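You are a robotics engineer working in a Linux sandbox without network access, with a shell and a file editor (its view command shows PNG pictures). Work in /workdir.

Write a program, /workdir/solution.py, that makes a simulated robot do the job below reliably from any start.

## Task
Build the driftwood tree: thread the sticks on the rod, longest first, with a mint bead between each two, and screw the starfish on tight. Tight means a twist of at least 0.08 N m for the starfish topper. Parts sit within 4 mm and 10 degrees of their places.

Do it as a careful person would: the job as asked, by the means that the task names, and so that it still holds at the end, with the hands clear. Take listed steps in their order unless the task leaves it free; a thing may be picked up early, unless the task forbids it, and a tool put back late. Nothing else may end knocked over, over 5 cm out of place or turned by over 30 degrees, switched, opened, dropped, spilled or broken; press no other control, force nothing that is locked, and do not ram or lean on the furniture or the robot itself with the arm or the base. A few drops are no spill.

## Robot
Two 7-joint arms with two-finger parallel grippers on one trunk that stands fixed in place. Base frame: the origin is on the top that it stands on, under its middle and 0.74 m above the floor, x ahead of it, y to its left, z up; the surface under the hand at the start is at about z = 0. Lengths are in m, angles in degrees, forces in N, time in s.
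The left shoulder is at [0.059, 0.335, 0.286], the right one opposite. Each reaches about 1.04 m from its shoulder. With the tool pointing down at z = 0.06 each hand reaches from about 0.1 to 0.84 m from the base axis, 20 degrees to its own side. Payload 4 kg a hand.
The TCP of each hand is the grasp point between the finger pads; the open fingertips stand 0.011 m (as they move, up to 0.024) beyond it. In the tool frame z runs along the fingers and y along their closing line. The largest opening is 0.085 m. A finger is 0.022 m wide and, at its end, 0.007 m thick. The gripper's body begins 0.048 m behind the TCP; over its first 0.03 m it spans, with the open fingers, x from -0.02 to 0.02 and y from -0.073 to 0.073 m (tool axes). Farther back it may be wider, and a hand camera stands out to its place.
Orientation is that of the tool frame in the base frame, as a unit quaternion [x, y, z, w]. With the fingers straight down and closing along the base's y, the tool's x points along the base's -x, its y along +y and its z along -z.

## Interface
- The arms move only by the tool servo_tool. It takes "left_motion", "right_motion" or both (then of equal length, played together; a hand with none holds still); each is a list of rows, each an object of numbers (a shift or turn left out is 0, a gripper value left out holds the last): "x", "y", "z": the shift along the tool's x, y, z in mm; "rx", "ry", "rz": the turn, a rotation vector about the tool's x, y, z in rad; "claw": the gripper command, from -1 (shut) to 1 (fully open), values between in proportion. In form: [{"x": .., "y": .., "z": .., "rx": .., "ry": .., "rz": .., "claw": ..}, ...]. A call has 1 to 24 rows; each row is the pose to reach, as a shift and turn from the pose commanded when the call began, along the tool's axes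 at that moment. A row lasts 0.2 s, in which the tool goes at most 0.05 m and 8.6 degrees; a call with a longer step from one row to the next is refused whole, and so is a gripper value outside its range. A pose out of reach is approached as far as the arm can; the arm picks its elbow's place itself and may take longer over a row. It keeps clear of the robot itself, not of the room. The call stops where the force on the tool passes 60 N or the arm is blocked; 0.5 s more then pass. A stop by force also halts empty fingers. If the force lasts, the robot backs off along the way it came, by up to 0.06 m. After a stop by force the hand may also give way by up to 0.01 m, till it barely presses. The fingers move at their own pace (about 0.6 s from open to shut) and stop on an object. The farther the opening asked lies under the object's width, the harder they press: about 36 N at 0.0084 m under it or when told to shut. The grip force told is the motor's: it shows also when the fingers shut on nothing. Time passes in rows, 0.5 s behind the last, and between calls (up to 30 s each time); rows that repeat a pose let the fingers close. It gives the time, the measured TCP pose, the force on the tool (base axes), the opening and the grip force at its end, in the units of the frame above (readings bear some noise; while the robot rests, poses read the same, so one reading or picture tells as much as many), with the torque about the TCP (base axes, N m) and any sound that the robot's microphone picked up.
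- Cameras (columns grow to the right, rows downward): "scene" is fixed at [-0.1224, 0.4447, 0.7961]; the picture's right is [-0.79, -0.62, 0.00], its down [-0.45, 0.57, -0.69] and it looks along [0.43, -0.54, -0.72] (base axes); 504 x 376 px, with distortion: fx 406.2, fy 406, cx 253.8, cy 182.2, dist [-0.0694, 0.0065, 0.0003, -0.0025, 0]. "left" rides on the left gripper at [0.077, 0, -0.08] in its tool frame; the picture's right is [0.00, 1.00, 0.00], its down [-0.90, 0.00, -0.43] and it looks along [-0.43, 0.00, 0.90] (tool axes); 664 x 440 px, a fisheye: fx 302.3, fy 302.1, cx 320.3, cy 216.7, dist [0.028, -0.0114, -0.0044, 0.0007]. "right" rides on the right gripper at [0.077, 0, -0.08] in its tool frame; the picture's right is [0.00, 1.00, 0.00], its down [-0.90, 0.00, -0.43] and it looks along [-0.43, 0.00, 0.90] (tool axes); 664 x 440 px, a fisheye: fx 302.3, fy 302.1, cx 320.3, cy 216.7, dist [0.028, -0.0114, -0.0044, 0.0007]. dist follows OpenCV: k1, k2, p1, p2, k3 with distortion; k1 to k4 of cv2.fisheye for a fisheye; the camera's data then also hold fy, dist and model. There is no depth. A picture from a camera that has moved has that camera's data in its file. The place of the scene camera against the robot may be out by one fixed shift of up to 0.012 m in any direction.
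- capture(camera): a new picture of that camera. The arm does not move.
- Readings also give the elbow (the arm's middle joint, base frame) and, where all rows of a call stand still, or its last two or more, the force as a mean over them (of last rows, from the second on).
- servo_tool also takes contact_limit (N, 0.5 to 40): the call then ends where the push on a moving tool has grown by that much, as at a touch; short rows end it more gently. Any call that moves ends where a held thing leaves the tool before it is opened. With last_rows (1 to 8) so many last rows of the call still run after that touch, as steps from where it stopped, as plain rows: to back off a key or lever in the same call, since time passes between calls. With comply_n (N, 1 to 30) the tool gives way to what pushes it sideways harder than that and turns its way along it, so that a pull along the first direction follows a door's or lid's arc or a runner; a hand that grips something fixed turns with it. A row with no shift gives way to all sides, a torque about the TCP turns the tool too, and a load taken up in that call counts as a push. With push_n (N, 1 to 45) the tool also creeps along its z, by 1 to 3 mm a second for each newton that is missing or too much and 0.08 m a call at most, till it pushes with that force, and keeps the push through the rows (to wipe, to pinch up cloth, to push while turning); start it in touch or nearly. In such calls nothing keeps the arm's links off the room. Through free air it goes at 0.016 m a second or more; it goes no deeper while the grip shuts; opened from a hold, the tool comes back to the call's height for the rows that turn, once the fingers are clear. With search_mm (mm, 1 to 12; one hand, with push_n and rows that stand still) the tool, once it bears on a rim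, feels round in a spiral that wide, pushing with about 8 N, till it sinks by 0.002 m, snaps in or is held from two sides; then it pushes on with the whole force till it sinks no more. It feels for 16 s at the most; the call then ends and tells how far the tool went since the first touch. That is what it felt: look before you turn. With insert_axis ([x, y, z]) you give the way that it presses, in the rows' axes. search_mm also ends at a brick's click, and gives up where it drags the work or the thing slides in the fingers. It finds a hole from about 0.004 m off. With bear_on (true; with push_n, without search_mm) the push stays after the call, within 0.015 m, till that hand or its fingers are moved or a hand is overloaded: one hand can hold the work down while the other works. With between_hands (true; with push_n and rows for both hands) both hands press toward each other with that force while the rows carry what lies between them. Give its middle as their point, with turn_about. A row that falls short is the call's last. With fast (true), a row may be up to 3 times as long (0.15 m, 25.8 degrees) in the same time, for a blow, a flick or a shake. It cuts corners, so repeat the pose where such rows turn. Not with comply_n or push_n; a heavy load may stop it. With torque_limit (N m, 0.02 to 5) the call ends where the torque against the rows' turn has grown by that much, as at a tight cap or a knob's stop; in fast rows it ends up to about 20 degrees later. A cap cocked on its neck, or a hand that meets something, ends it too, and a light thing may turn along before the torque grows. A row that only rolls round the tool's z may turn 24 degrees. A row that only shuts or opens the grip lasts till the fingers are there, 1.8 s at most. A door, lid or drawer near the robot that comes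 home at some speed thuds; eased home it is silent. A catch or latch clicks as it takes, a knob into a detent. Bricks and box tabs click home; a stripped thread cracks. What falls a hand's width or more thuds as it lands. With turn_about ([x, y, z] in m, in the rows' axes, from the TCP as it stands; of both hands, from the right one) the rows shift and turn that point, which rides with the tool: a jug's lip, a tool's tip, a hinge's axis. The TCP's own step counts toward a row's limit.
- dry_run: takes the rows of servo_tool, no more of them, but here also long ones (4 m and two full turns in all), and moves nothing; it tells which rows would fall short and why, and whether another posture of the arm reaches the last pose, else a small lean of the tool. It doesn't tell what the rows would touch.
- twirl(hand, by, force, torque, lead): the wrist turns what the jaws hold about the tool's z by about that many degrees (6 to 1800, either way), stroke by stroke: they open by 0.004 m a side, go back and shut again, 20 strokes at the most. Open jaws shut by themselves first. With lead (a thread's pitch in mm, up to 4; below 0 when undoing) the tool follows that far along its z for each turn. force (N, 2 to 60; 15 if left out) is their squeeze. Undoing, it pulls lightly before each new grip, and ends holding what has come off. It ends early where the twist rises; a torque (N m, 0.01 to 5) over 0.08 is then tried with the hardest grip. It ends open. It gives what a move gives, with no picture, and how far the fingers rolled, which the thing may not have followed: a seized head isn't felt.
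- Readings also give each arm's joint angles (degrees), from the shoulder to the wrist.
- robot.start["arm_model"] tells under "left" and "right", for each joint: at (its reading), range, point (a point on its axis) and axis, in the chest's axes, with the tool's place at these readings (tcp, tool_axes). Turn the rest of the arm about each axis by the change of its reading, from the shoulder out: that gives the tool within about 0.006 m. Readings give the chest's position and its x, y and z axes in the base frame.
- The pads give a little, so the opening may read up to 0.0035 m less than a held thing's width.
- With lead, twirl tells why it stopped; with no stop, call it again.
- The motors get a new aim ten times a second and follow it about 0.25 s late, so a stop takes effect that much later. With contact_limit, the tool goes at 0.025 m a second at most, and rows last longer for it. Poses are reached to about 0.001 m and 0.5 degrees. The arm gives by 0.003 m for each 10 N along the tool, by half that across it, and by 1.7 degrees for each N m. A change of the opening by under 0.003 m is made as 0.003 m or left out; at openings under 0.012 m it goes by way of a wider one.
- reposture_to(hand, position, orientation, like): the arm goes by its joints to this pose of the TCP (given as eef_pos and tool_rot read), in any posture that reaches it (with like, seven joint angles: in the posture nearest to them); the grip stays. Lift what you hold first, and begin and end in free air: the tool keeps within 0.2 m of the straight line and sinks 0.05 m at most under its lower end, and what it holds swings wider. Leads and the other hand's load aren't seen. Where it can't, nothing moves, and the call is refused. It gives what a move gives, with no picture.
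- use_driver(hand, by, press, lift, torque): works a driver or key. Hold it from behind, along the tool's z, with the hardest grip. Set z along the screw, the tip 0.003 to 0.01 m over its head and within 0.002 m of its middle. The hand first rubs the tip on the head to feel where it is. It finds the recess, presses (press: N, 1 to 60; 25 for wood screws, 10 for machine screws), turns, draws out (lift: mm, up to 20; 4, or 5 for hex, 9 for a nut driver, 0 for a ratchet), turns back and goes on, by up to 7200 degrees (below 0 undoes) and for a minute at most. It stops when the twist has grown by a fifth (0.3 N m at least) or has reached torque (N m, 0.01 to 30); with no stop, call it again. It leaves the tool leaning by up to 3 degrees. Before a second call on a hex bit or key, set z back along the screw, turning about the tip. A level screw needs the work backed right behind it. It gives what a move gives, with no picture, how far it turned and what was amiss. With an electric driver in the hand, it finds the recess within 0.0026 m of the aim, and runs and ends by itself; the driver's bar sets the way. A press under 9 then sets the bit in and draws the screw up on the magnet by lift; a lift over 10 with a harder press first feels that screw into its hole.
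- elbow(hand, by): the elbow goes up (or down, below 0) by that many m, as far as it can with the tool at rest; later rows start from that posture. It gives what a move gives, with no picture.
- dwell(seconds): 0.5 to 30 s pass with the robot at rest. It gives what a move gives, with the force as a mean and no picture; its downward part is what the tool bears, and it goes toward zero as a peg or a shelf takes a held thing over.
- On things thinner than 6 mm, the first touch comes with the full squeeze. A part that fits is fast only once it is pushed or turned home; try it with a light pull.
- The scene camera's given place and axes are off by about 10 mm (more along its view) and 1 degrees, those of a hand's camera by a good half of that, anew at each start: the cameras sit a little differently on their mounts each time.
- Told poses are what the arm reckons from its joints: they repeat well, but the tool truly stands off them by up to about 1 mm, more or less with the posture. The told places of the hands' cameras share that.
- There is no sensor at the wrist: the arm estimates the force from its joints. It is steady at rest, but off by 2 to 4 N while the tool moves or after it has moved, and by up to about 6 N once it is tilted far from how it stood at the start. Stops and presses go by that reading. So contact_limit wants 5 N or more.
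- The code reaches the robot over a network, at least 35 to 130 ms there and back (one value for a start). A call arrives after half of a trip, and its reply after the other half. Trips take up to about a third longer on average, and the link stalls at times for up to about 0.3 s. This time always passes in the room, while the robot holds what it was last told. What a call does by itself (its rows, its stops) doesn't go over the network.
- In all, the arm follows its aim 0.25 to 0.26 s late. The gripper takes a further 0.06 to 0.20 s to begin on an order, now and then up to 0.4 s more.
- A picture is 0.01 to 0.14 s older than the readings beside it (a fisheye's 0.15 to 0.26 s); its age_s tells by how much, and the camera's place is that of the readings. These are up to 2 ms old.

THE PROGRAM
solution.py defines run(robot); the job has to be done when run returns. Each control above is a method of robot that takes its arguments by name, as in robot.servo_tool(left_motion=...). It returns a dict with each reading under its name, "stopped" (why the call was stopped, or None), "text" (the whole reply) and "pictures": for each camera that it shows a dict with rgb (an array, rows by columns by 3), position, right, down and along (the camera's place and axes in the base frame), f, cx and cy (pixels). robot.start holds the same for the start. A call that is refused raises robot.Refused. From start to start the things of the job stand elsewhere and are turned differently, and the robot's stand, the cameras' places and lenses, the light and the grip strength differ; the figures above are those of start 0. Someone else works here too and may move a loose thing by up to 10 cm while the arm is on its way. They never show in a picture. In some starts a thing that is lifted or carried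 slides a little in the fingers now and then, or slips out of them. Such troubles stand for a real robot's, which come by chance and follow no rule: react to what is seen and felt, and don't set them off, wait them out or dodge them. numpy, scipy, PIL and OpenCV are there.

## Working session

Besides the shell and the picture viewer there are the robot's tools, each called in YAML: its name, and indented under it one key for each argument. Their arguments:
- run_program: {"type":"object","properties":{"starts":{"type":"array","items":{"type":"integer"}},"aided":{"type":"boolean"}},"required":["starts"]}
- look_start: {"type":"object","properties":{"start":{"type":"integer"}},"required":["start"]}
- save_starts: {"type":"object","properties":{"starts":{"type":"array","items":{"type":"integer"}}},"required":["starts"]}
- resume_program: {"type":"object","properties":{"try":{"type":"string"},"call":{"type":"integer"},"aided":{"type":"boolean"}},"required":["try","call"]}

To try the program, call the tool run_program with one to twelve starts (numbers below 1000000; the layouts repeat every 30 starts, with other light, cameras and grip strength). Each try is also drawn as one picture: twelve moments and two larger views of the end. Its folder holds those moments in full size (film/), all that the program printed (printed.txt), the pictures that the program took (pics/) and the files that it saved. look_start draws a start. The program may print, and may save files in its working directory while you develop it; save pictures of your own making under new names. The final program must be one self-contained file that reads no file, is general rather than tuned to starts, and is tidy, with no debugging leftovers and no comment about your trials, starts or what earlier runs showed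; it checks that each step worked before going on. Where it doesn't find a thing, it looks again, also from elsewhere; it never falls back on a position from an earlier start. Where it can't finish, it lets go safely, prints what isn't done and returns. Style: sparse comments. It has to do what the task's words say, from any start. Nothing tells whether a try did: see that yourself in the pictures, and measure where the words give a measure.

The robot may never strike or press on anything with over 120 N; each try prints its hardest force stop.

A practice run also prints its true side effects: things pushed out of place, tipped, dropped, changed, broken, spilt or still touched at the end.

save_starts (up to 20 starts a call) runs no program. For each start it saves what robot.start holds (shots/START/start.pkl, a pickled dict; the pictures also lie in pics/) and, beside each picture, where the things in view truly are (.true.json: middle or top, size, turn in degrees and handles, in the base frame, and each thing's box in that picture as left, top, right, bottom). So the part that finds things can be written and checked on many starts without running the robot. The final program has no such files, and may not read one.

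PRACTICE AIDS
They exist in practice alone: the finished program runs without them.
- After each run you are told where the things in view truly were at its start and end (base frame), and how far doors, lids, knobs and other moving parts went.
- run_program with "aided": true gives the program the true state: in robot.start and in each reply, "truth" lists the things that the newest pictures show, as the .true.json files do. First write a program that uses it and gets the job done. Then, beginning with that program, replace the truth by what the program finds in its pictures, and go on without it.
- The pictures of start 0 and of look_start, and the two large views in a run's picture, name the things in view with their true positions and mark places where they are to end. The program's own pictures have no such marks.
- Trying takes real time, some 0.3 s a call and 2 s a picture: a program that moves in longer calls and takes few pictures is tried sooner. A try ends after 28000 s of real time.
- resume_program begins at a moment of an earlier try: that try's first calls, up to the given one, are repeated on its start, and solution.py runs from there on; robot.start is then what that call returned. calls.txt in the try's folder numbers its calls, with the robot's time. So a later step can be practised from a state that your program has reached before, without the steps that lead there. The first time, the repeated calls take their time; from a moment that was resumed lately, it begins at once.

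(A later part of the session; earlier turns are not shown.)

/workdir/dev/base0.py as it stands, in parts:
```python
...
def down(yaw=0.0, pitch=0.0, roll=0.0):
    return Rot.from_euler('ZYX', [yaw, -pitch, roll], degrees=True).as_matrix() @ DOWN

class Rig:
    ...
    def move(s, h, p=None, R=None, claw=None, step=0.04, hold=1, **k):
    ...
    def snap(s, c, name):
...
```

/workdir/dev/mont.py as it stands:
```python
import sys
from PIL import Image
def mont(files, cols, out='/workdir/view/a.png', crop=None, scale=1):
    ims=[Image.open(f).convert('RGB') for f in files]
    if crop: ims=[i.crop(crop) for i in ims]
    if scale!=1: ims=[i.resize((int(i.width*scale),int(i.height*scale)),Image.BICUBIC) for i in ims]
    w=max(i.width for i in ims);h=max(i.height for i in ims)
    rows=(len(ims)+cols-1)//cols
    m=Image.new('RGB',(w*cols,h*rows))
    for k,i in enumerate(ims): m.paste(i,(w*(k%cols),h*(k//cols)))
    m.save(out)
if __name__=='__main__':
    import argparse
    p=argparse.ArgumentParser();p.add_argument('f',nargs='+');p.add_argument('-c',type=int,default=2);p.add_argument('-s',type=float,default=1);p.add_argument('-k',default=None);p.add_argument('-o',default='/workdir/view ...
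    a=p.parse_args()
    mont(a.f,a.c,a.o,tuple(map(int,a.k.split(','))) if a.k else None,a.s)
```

View /workdir/view/a.png

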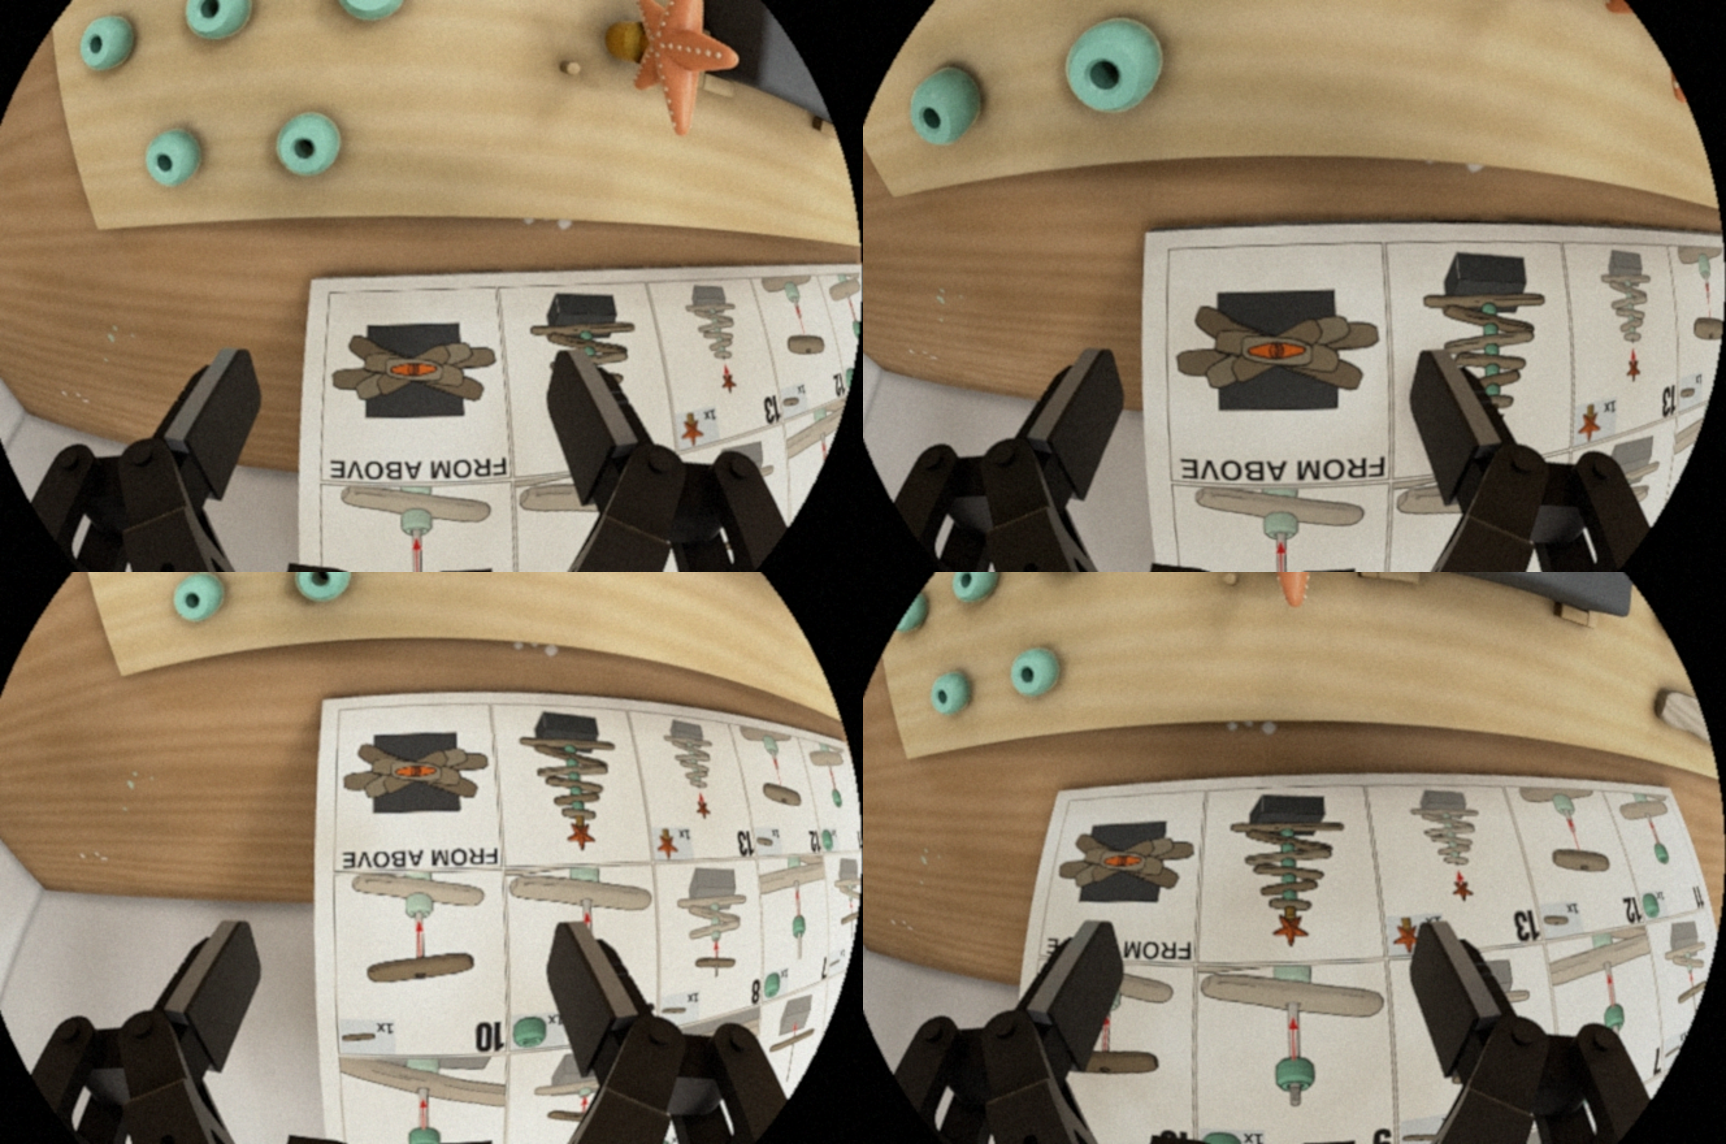

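View /workdir/view/b.png

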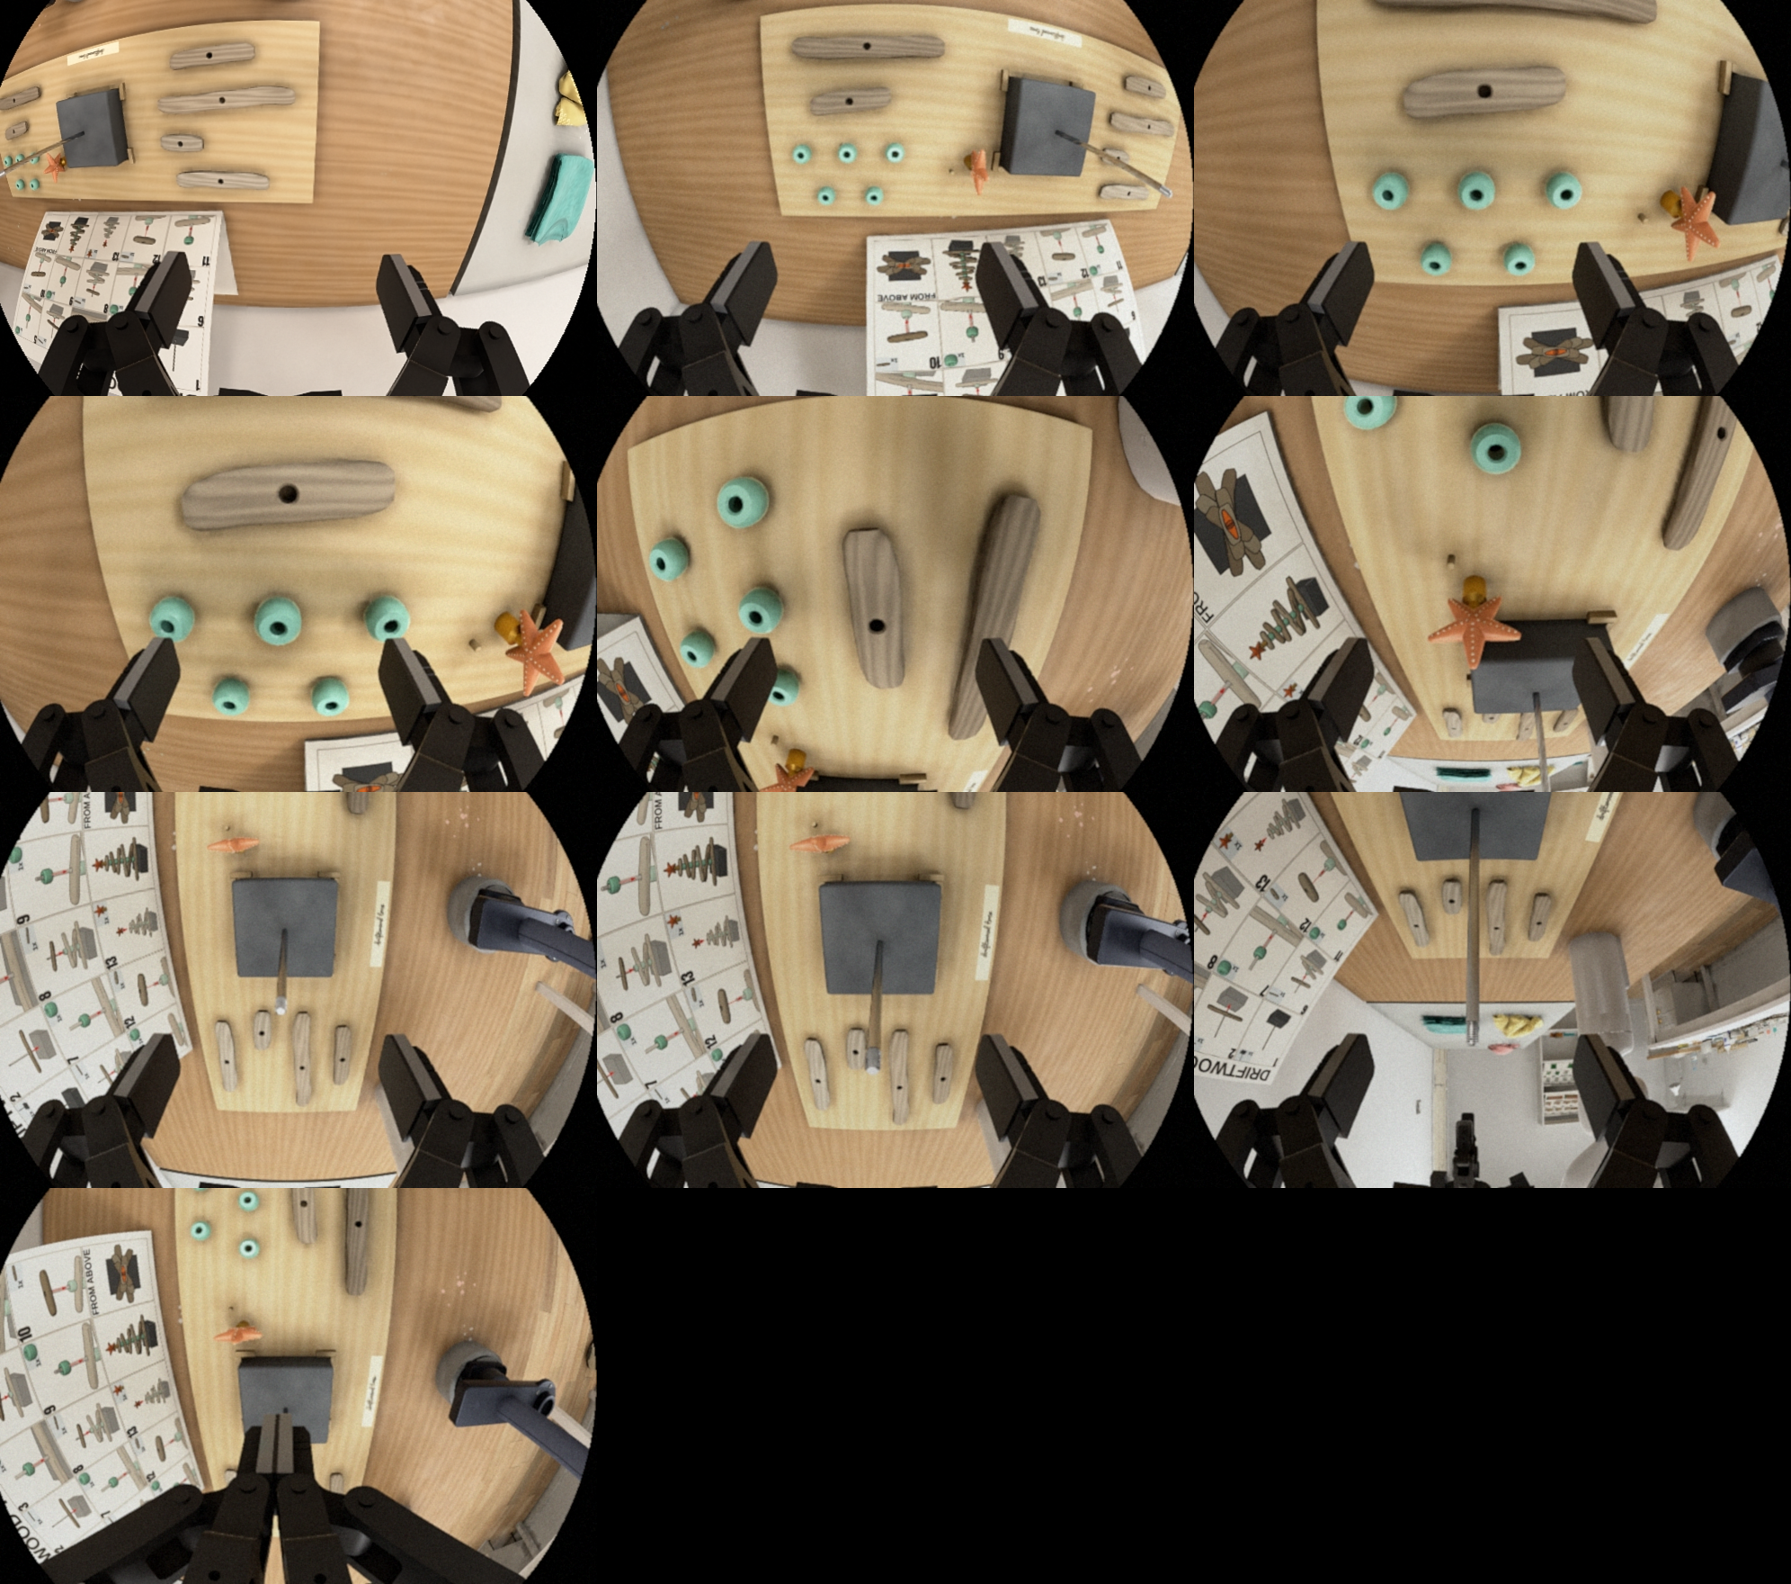

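```bash
cd /workdir; cat > dev/cam.py <<'EOF'
import numpy as np, cv2
def axes(p): return np.array([p['right'],p['down'],p['along']]).T
def project(p,X):
    c=(np.asarray(X,float)-p['position'])@axes(p)
    r=np.hypot(c[...,0],c[...,1])+1e-12; th=np.arctan2(r,c[...,2]); k=p['dist']
    td=th*(1+k[0]*th**2+k[1]*th**4+k[2]*th**6+k[3]*th**8)
    return np.stack([p['cx']+p['f']*td*c[...,0]/r,p['cy']+p['fy']*td*c[...,1]/r],-1)
def rayc(p,uv):
    uv=np.asarray(uv,float); x=(uv[...,0]-p['cx'])/p['f']; y=(uv[...,1]-p['cy'])/p['fy']; td=np.hypot(x,y)+1e-12; th=td.copy(); k=p['dist']
    for _ in range(10): th=td/(1+k[0]*th**2+k[1]*th**4+k[2]*th**6+k[3]*th**8)
    return np.stack([np.sin(th)*x/td,np.sin(th)*y/td,np.cos(th)],-1)
def ray(p,uv): return rayc(p,uv)@axes(p).T
def hit(p,uv,z):
    d=ray(p,uv); return p['position']+d*((z-p['position'][2])/d[...,2])[...,None]
EOF
python3 - <<'EOF'
import sys; sys.path.insert(0,'dev')
from cam import *; import pickle
L=pickle.load(open('runs/004_start5/log.pkl','rb'))
p=L[3]['pictures']['right']
# corners of panel in picture (from the montage, /1.3)
c=(np.array([[1386,481],[1171,483],[1168,249],[1383,243]])-[863,0])/1.3
d=rayc(p,c); n=d[:,:2]/d[:,2:]
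# slate corners for true aspect
s=(np.array([[1341,409],[1219,410],[1218,292],[1335,290]])-[863,0])/1.3
d=rayc(p,s); n2=d[:,:2]/d[:,2:]
W=800
H=cv2.getPerspectiveTransform(np.float32([[0,0],[W,0],[W,W],[0,W]]),np.float32(n))
q=cv2.perspectiveTransform(n2[None],np.linalg.inv(H))[0]; print(q)
asp=(q[3,1]-q[0,1])/(q[1,0]-q[0,0]); print(asp)
u,v=np.meshgrid(np.arange(-W,W),np.arange(W)*asp)
m=cv2.perspectiveTransform(np.float32(np.stack([u,v],-1)),H)
X=np.concatenate([m,np.ones_like(m[...,:1])],-1)@axes(p).T+p['position']
uv=project(p,X).astype(np.float32)
im=cv2.remap(p['rgb'],uv[...,0],uv[...,1],cv2.INTER_CUBIC)
im=np.clip((im/255.)**0.7*290,0,255).astype(np.uint8)
cv2.imwrite('view/a.png',im[...,::-1])
EOF
```

```text
[[170.75502616 261.59030806]
 [606.02916247 264.96488475]
 [605.97904108 649.95062994]
 [185.5125915  647.07905979]]
0.8856229202943012
```

View /workdir/view/a.png

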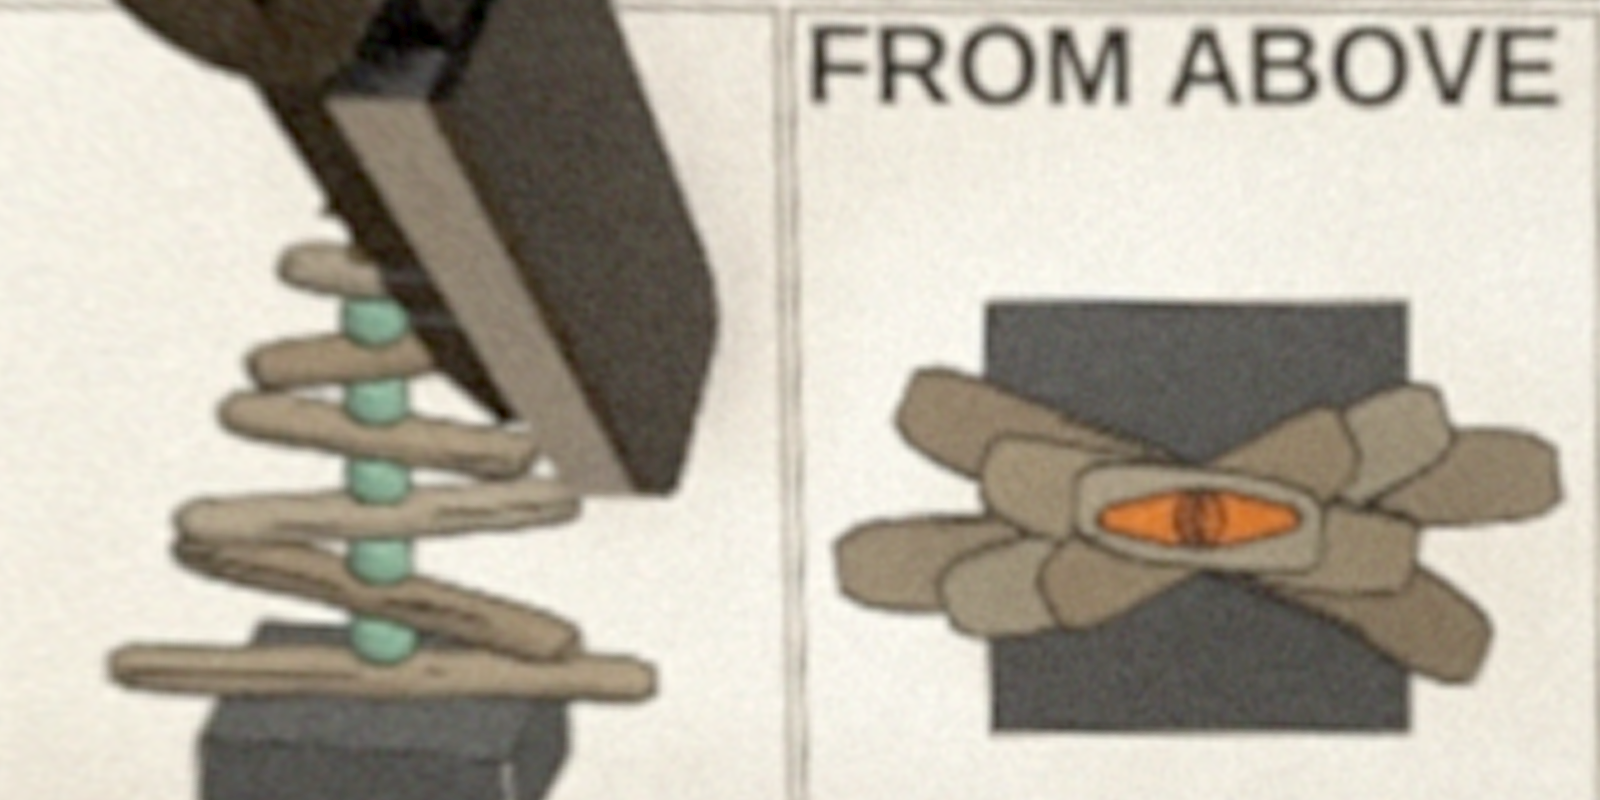

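```bash
cd /workdir/dev; cat > ex2.py <<'EOF'
def run(robot):
    g = Rig(robot)
    bx, by = 0.268, 0.03
    o = robot.dry_run(right_motion=[dict(x=200,y=-100,z=100), dict(x=250,y=-150,z=300), dict(x=100,y=400,z=0), dict(x=100,y=0,z=0,rz=2.5)])
    print(o)
    o = robot.dry_run(right_motion=[dict(x=100,y=0,z=100)])
    print(o)
    g.move('left', [0.36, 0.40, 0.33], down())
    g.move('right', [0.36, -0.20, 0.30], down())
    g.move('right', [0.36, -0.20, 0.30], down(135))
    g.move('right', [0.36, -0.20, 0.30], down(270))
    g.move('right', [0.36, -0.16, 0.30], down(270, -60))
    g.move('right', [0.36, -0.12, 0.30], down(270, -100))
    g.move('left', [0.38, 0.08, 0.28], down(), claw=-0.45, hold=3); g.snap('right', 'side')
    g.move('left', [0.36, 0.08, 0.28], down(90)); g.snap('right', 'front')
    g.move('left', [0.36, 0.08, 0.28], down(90), claw=1, hold=3); g.snap('right', 'frontopen')
    g.move('left', [0.36, 0.40, 0.33], down())
    g.move('right', [bx+0.008, by-0.02, 0.2], down(295, -90)); g.snap('right', 'rod90')
    g.move('right', [bx+0.004, by-0.01, 0.24], down(295, -60)); g.snap('right', 'rod60')
    g.move('right', [bx+0.06, by-0.16, 0.24], down(280, -60))
    g.move('right', [bx+0.055, by-0.15, 0.07], down(280, -65)); g.snap('right', 'star60')
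    g.move('right', [bx+0.04, by-0.25, 0.08], down(270, -60)); g.snap('right', 'bead60')
    g.move('right', [bx+0.04, by-0.305, 0.08], down(270, -60), claw=0)
    g.move('right', [bx+0.04, by-0.305, 0.036], down(270, -60), step=0.01); g.snap('right', 'bead60b')
    g.move('right', claw=-1, hold=4); g.snap('right', 'bead60c')
    g.snap('scene', 'scene')
    g.move('right', [bx+0.04, by-0.2, 0.26], down(290, -60))
    g.move('right', [bx+0.004, by-0.009, 0.26], down(295, -60)); o=g.snap('right', 'held')
    print([t for t in o['truth'] if t['centre'][2]>0.15])
    g.move('right', [bx+0.004, by-0.009, 0.246], down(295, -60)); o=g.snap('right', 'held2')
    print([t for t in o['truth'] if t['centre'][2]>0.15])
EOF
cat base0.py ex2.py > ../solution.py
```

```text
(no output)
```

run_program:
  starts: [5]
  aided: true

```text
start 5: the program ran to its end; ended at 52 s after 44 calls; force stops 0; side effects: none; picture: runs/005_start5/film.png
truly, at the start (base frame, m): driftwood stick middle [0.243, 0.245, 0.019], turned -88.0 degrees; mint barrel bead middle [0.308, -0.155, 0.02], turned -90.0 degrees; driftwood stick middle [0.187, -0.185, 0.019], turned -92.0 degrees; mint barrel bead middle [0.308, -0.21, 0.02], turned -90.0 degrees; driftwood stick middle [0.359, 0.235, 0.019], turned -93.0 degrees; mint barrel bead middle [0.308, -0.265, 0.02], turned -90.0 degrees; driftwood stick middle [0.183, 0.23, 0.019], turned -87.0 degrees; mint barrel bead middle [0.363, -0.18, 0.02], turned -90.0 degrees; driftwood stick middle [0.248, -0.205, 0.019], turned -86.0 degrees; mint barrel bead middle [0.363, -0.24, 0.02], turned -90.0 degrees; driftwood stick middle [0.301, 0.18, 0.019], turned -93.0 degrees; starfish topper middle [0.319, -0.062,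 0.044], turned 3.0 degrees; driftwood tree leaflet middle [0.522, 0.022, 0.133], turned -88.0 degrees; slate tree foot middle [0.268, 0.03, 0.115], turned -90.0 degrees; driftwood project board middle [0.268, 0.03, 0.011], turned -90.0 degrees
truly, at the end (base frame, m): driftwood stick middle [0.243, 0.245, 0.019], turned -88.0 degrees; mint barrel bead middle [0.308, -0.155, 0.02], turned -90.0 degrees; driftwood stick middle [0.187, -0.185, 0.019], turned -92.0 degrees; mint barrel bead middle [0.308, -0.21, 0.02], turned -90.0 degrees; driftwood stick middle [0.359, 0.235, 0.019], turned -93.0 degrees; mint barrel bead middle [0.308, -0.265, 0.02], turned -90.0 degrees; driftwood stick middle [0.183, 0.23, 0.019], turned -87.0 degrees; mint barrel bead middle [0.363, -0.18, 0.02], turned -90.0 degrees; driftwood stick middle [0.248, -0.205, 0.019], turned -86.0 degrees; mint barrel bead middle [0.363, -0.24, 0.02], turned -90.0 degrees; driftwood stick middle [0.301, 0.18, 0.019], turned -93.0 degrees; starfish topper middle [0.319, -0.062, 0.044], turned 3.0 degrees; slate tree foot middle [0.268, 0.03, 0.115], turned -90.0 degrees; driftwood project board middle [0.268, 0.03, 0.011], turned -90.0 degrees; driftwood tree leaflet middle [0.522, 0.022, 0.133], turned -88.0 degrees
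 -77.2, 121.7, 3.1, 28.2, 103.1] []
move right [0.272 0.02  0.24 ] err mm [ 0.3  0.6 -0.6] deg [-0.06  0.1  -0.04] None t 27.3 F [-1.2, -0.5, 1.1] w 0.0853 J [-29.3, 58.1, -80.8, 122.2, -3.5, 27.4, 83.0] []
move right [ 0.328 -0.13   0.24 ] err mm [-32.7  85.5   0.1] deg [-0.11 -0.38  8.87] stopped in row 4 (right hand): the arm was blocked (upper arm on something outside); the commanded pose is now the measured one t 28.7 F [0.8, 2.1, 1.5] w 0.0853 J [-43.3, 58.3, -83.1, 125.6, -2.5, 30.5, 84.4] []
move right [ 0.323 -0.12   0.07 ] err mm [-27.2  69.7 153.1] deg [-6.08 -2.56  8.81] stopped in row 2 (right hand): the arm was blocked (upper arm on something outside); the commanded pose is now the measured one t 29.6 F [-0.5, 1.3, 0.7] w 0.0853 J [-43.1, 58.5, -81.0, 126.7, -1.0, 29.1, 85.7] []
move right [ 0.308 -0.22   0.08 ] err mm [-18.9 179.4 136.7] deg [-1.96 -1.28 19.47] stopped in row 2 (right hand): the arm was blocked (upper arm on something outside); the commanded pose is now the measured one t 31.4 F [0.5, -0.2, -0.2] w 0.0853 J [-40.7, 58.3, -80.2, 127.5, -0.7, 26.8, 85.2] []
move right [ 0.308 -0.275  0.08 ] err mm [-18.4 220.9 126.3] deg [-2.25 -1.25 18.94] stopped in row 2 (right hand): the arm was blocked (upper arm on something outside); the commanded pose is now the measured one t 32.5 F [0.0, 1.3, 0.4] w 0.0424 J [-42.7, 59.2, -79.2, 128.6, 0.5, 26.9, 86.1] []
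move right [ 0.308 -0.275  0.036] err mm [-53.1 193.8 103. ] deg [-6.11 -5.63 23.15] stopped in row 3 (right hand): the arm was blocked (upper arm on something outside); the commanded pose is now the measured one t 46.0 F [0.6, 1.2, 0.9] w 0.0424 J [-41.3, 61.5, -70.4, 136.1, 9.7, 19.1, 90.7] []
move right [ 0.2549 -0.0812  0.139 ] err mm [1.  0.1 0. ] deg [-0.17 -0.07  0.06] None t 48.1 F [-0.1, 0.9, 0.9] w 0.0 J [-41.3, 61.5, -70.4, 135.9, 9.7, 19.3, 90.8] []
move right [ 0.308 -0.17   0.26 ] err mm [ -56.    89.9 -115.5] deg [-4.6  -6.53  4.4 ] stopped in row 2 (right hand): the arm was blocked (upper arm on something outside); the commanded pose is now the measured one t 49.2 F [0.3, 0.8, 0.0] w 0.0 J [-41.4, 61.4, -71.5, 135.6, 9.5, 20.7, 90.8] []
move right [0.272 0.021 0.26 ] err mm [0.4 0.1 0.5] deg [ 0.06  0.21 -0.19] None t 50.8 F [0.5, 0.5, -1.6] w 0.0 J [-30.6, 56.9, -84.0, 120.9, -2.8, 29.6, 79.3] []
[]
move right [0.272 0.021 0.246] err mm [-0.6 -0.2 -1.2] deg [ 0.05 -0.23  0.24] None t 51.9 F [1.0, 1.5, 1.2] w 0.0 J [-29.6, 58.4, -82.3, 121.8, -1.4, 28.0, 80.4] []
[]
```

```bash
cd /workdir; head -c 3600 runs/005_start5/printed.txt; python3 dev/mont.py $(find runs/005_start5 -name 'my_0[0-4]*' | sort) runs/005_start5/film/07* -c 3 -s 1
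```

```text
{'stopped': None, 'text': 'right hand would fall short: row 2, 3 (row 2: joint 4 at its end (1 is at the shoulder); short by 0.116 m and 0.0 degrees; another posture of the arm reaches the last pose)', 'right hand would fall short': 'row 2, 3 (row 2: joint 4 at its end (1 is at the shoulder); short by 0.116 m and 0.0 degrees; another posture of the arm reaches the last pose)', 'truth': [{'name': 'driftwood stick', 'centre': [0.243, 0.245, 0.019], 'size': [0.19, 0.024, 0.013], 'yaw': -88.0, 'tilt': 0, 'foot_top_z': [0.012, 0.025]}, {'name': 'mint barrel bead', 'centre': [0.308, -0.155, 0.02], 'size': [0.023, 0.022, 0.016], 'yaw': -90.0, 'tilt': 0, 'foot_top_z': [0.012, 0.028]}, {'name': 'driftwood stick', 'centre': [0.187, -0.185, 0.019], 'size': [0.165, 0.027, 0.013], 'yaw': -92.0, 'tilt': 0, 'foot_top_z': [0.012, 0.025]}, {'name': 'mint barrel bead', 'centre': [0.308, -0.21, 0.02], 'size': [0.023, 0.022, 0.016], 'yaw': -90.0, 'tilt': 0, 'foot_top_z': [0.012, 0.028]}, {'name': 'driftwood stick', 'centre': [0.359, 0.235, 0.019], 'size': [0.14, 0.026, 0.013], 'yaw': -93.0, 'tilt': 0, 'foot_top_z': [0.012, 0.025]}, {'name': 'mint barrel bead', 'centre': [0.308, -0.265, 0.02], 'size': [0.023, 0.022, 0.016], 'yaw': -90.0, 'tilt': 0, 'foot_top_z': [0.012, 0.028]}, {'name': 'driftwood stick', 'centre': [0.183, 0.23, 0.019], 'size': [0.115, 0.025, 0.013], 'yaw': -87.0, 'tilt': 0, 'foot_top_z': [0.012, 0.025]}, {'name': 'mint barrel bead', 'centre': [0.363, -0.18, 0.02], 'size': [0.023, 0.022, 0.016], 'yaw': -90.0, 'tilt': 0, 'foot_top_z': [0.012, 0.028]}, {'name': 'driftwood stick', 'centre': [0.248, -0.205, 0.019], 'size': [0.09, 0.025, 0.013], 'yaw': -86.0, 'tilt': 0, 'foot_top_z': [0.012, 0.025]}, {'name': 'mint barrel bead', 'centre': [0.363, -0.24, 0.02], 'size':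 [0.023, 0.022, 0.016], 'yaw': -90.0, 'tilt': 0, 'foot_top_z': [0.012, 0.028]}, {'name': 'driftwood stick', 'centre': [0.301, 0.18, 0.019], 'size': [0.065, 0.024, 0.013], 'yaw': -93.0, 'tilt': 0, 'foot_top_z': [0.012, 0.025]}, {'name': 'starfish topper', 'centre': [0.319, -0.062, 0.044], 'size': [0.054, 0.016, 0.064], 'yaw': 3.0, 'tilt': 0, 'foot_top_z': [0.012, 0.076]}, {'name': 'driftwood tree leaflet', 'centre': [0.522, 0.022, 0.133], 'size': [0.42, 0.193, 0.265], 'yaw': -88.0, 'tilt': 0, 'foot_top_z': [0.0, 0.265]}, {'name': 'slate tree foot', 'centre': [0.268, 0.03, 0.115], 'size': [0.11, 0.11, 0.206], 'yaw': -90.0, 'tilt': 0, 'foot_top_z': [0.012, 0.218]}, {'name': 'driftwood project board', 'centre': [0.268, 0.03, 0.011], 'size': [0.68, 0.26, 0.021], 'yaw': -90.0, 'tilt': 0, 'foot_top_z': [0.0, 0.021]}], 'pictures': {}}
{'stopped': None, 'text': 'every row is in reach', 'every row is in reach': '', 'truth': [{'name': 'driftwood stick', 'centre': [0.243, 0.245, 0.019], 'size': [0.19, 0.024, 0.013], 'yaw': -88.0, 'tilt': 0, 'foot_top_z': [0.012, 0.025]}, {'name': 'mint barrel bead', 'centre': [0.308, -0.155, 0.02], 'size': [0.023, 0.022, 0.016], 'yaw': -90.0, 'tilt': 0, 'foot_top_z': [0.012, 0.028]}, {'name': 'driftwood stick', 'centre': [0.187, -0.185, 0.019], 'size': [0.165, 0.027, 0.013], 'yaw': -92.0, 'tilt': 0, 'foot_top_z': [0.012, 0.025]}, {'name': 'mint barrel bead', 'centre': [0.308, -0.21, 0.02], 'size': [0.023, 0.022, 0.016], 'yaw': -90.0, 'tilt': 0, 'foot_top_z': [0.012, 0.028]}, {'name': 'driftwood stick', 'centre': [0.359, 0.235, 0.019], 'size': [0.14, 0.026, 0.013], 'yaw': -93.0, 'tilt': 0, 'foot_top_z': [0.012, 0.025]}, {'name': 'mint barrel bead', 'centre': [0.308, -0.265, 0.02], 'size': [0.023, 0.022, 0.016], 'yaw': -90.0, 'tilt': 0, 'foot_top_z':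 [0.012, 0
```

View /workdir/view/a.png

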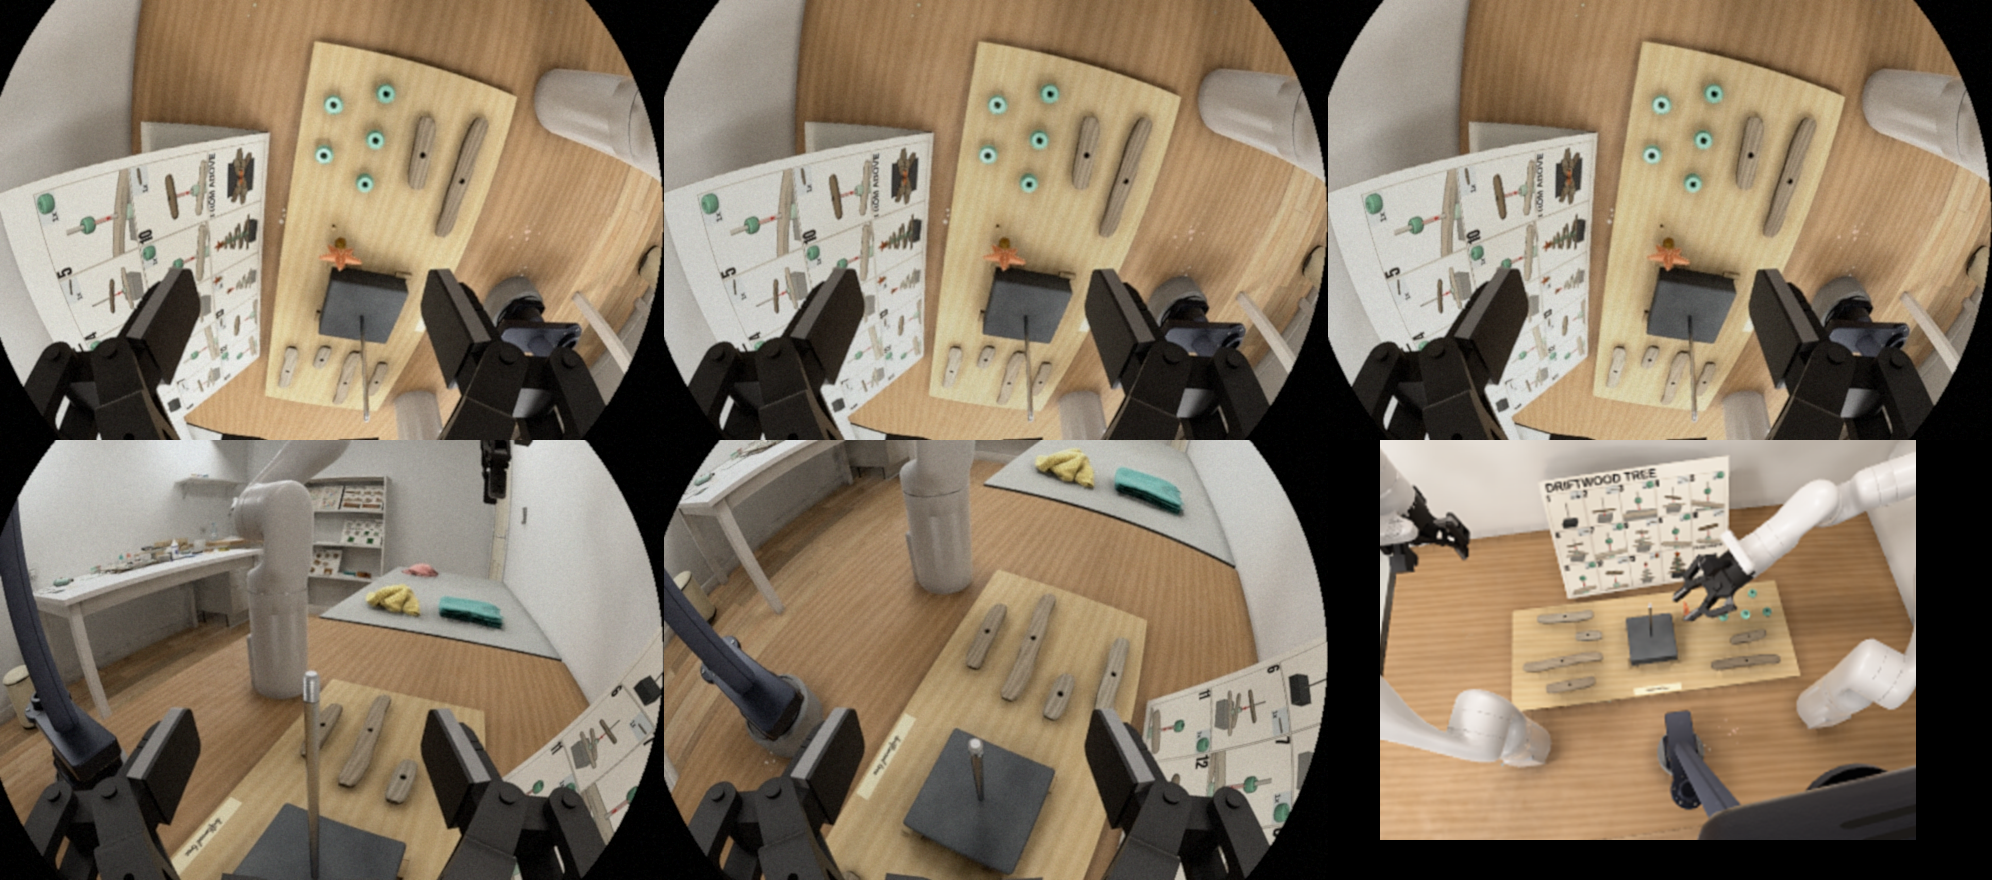

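View /workdir/runs/005_start5/film.png

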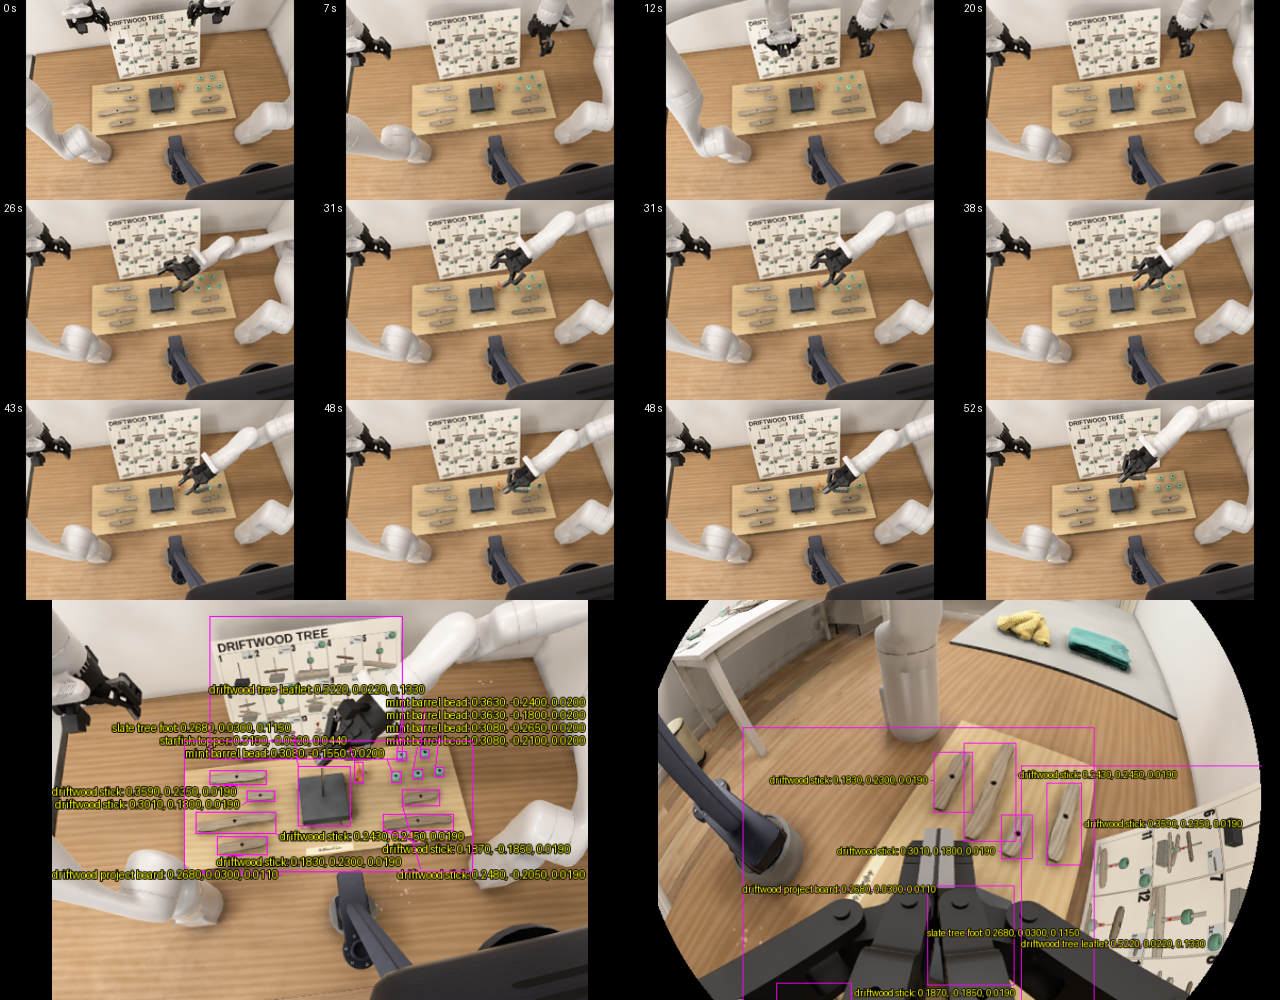

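```bash
cd /workdir; grep ^move runs/005_start5/printed.txt | head -12 | cut -c1-330; python3 - <<'EOF'
import sys; sys.path.insert(0,'dev')
from cam import *; import pickle, json
ims=[]
for s in [0,5,27,11]:
    d=pickle.load(open(f'shots/{s}/start.pkl','rb'))
    b=[t for t in json.load(open(f'shots/{s}/pics/000_scene.true.json'))['things'] if 'board' in t['name']][0]['centre']
    p=d['pictures']['right']
    xs=b[0]+np.arange(0.6,0.0,-0.002); ys=b[1]+np.arange(0,-0.9,-0.002)
    X=np.stack(list(np.meshgrid(xs,ys,indexing='ij'))+[np.zeros((len(xs),len(ys)))],-1)
    uv=project(p,X).astype(np.float32)
    im=cv2.remap(p['rgb'],uv[...,0],uv[...,1],cv2.INTER_LINEAR)
    im[::50,::2]=255; im[::2,::50]=255
    ims.append(im)
cv2.imwrite('view/a.png',np.vstack([np.hstack(ims[:2]),np.hstack(ims[2:])])[...,::-1])
L=pickle.load(open('runs/005_start5/log.pkl','rb'))
for l in L: print(l['name'],l['right_elbow'])
EOF
```

```text
move left [0.36 0.4  0.33] err mm [-0.7 -0.3 -0.5] deg [-0.11  0.    0.  ] None t 2.3 F [-1.6, -0.9, -2.1] w 0.0853 J [-88.3, 14.8, -90.1, 100.8, 15.0, 79.5, 175.4] []
move right [ 0.36 -0.2   0.3 ] err mm [ 0.2 -0.1 -0.1] deg [0. 0. 0.] None t 3.7 F [0.4, 0.2, 0.1] w 0.0853 J [-22.1, 7.6, -50.6, 102.8, 6.1, 72.4, 149.9] []
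move right [ 0.36 -0.2   0.3 ] err mm [-0.8  0.2 -0.2] deg [  0.35   0.23 -38.51] None t 7.0 F [0.2, 0.3, 1.7] w 0.0853 J [-19.3, 66.5, -128.5, 103.0, 54.2, 117.4, 175.3] []
move right [ 0.36 -0.2   0.3 ] err mm [-2.2  0.2 -0.4] deg [   0.61    0.37 -173.03] None t 7.8 F [0.1, -0.1, 1.3] w 0.0853 J [-19.2, 66.3, -128.6, 103.5, 54.2, 117.3, 175.3] []
move right [ 0.36 -0.16  0.3 ] err mm [ -3.  -38.6  -1.4] deg [  -4.53   86.59 -149.73] None t 8.6 F [0.1, 0.0, 1.9] w 0.0853 J [-19.0, 66.2, -128.6, 104.1, 54.4, 117.1, 175.3] []
move right [ 0.36 -0.12  0.3 ] err mm [ -4.  -76.   -1.6] deg [  -8.02  130.55 -109.39] None t 9.3 F [0.5, 0.4, 1.1] w 0.0853 J [-18.0, 66.1, -130.1, 106.2, 55.8, 117.6, 175.5] []
move left [0.38 0.08 0.28] err mm [ 0.1  0.3 -0.2] deg [-0.11  0.11  0.23] None t 12.3 F [-1.5, -0.7, 0.4] w 0.0239 J [-5.0, 27.3, -64.1, 92.6, 25.1, 76.0, 117.1] []
move left [0.36 0.08 0.28] err mm [0.4 0.6 0.7] deg [-0.   -0.16  0.08] None t 15.6 F [-1.8, -0.4, 0.3] w 0.0239 J [8.0, 17.4, -41.5, 95.7, 12.1, 71.4, 37.9] []
move left [0.36 0.08 0.28] err mm [ 0.3 -0.4 -0.6] deg [-0.   -0.16 -0.32] None t 17.1 F [-1.8, 0.6, -0.8] w 0.0853 J [8.1, 17.5, -41.6, 95.8, 12.3, 71.3, 38.0] []
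move left [0.36 0.4  0.33] err mm [-0.4 -0.1  1. ] deg [0.   0.11 0.  ] None t 20.4 F [-1.3, -1.3, 0.3] w 0.0853 J [-74.9, 41.1, -111.2, 100.6, 38.0, 95.6, 142.0] []
move right [0.276 0.01  0.2  ] err mm [ 0.2 -0.2  0.3] deg [ 0.27 -0.17 -0.04] None t 25.6 F [0.2, 0.6, 0.8] w 0.0853 J [-36.1, 99.2, -77.2, 121.7, 3.1, 28.2, 103.1] []
move right [0.272 0.02  0.24 ] err mm [ 0.3  0.6 -0.6] deg [-0.06  0.1  -0.04] None t 27.3 F [-1.2, -0.5, 1.1] w 0.0853 J [-29.3, 58.1, -80.8, 122.2, -3.5, 27.4, 83.0] []
side [0.4189, -0.464, 0.4609]
front [0.4189, -0.464, 0.4609]
frontopen [0.4189, -0.464, 0.4609]
rod90 [0.39, -0.584, 0.2249]
rod60 [0.363, -0.5129, 0.5139]
star60 [0.312, -0.5808, 0.5111]
bead60 [0.322, -0.57, 0.5122]
bead60b [0.3289, -0.5791, 0.492]
bead60c [0.3289, -0.5791, 0.492]
scene [0.3289, -0.5791, 0.492]
held [0.3552, -0.517, 0.5212]
held2 [0.3633, -0.5149, 0.5121]
```

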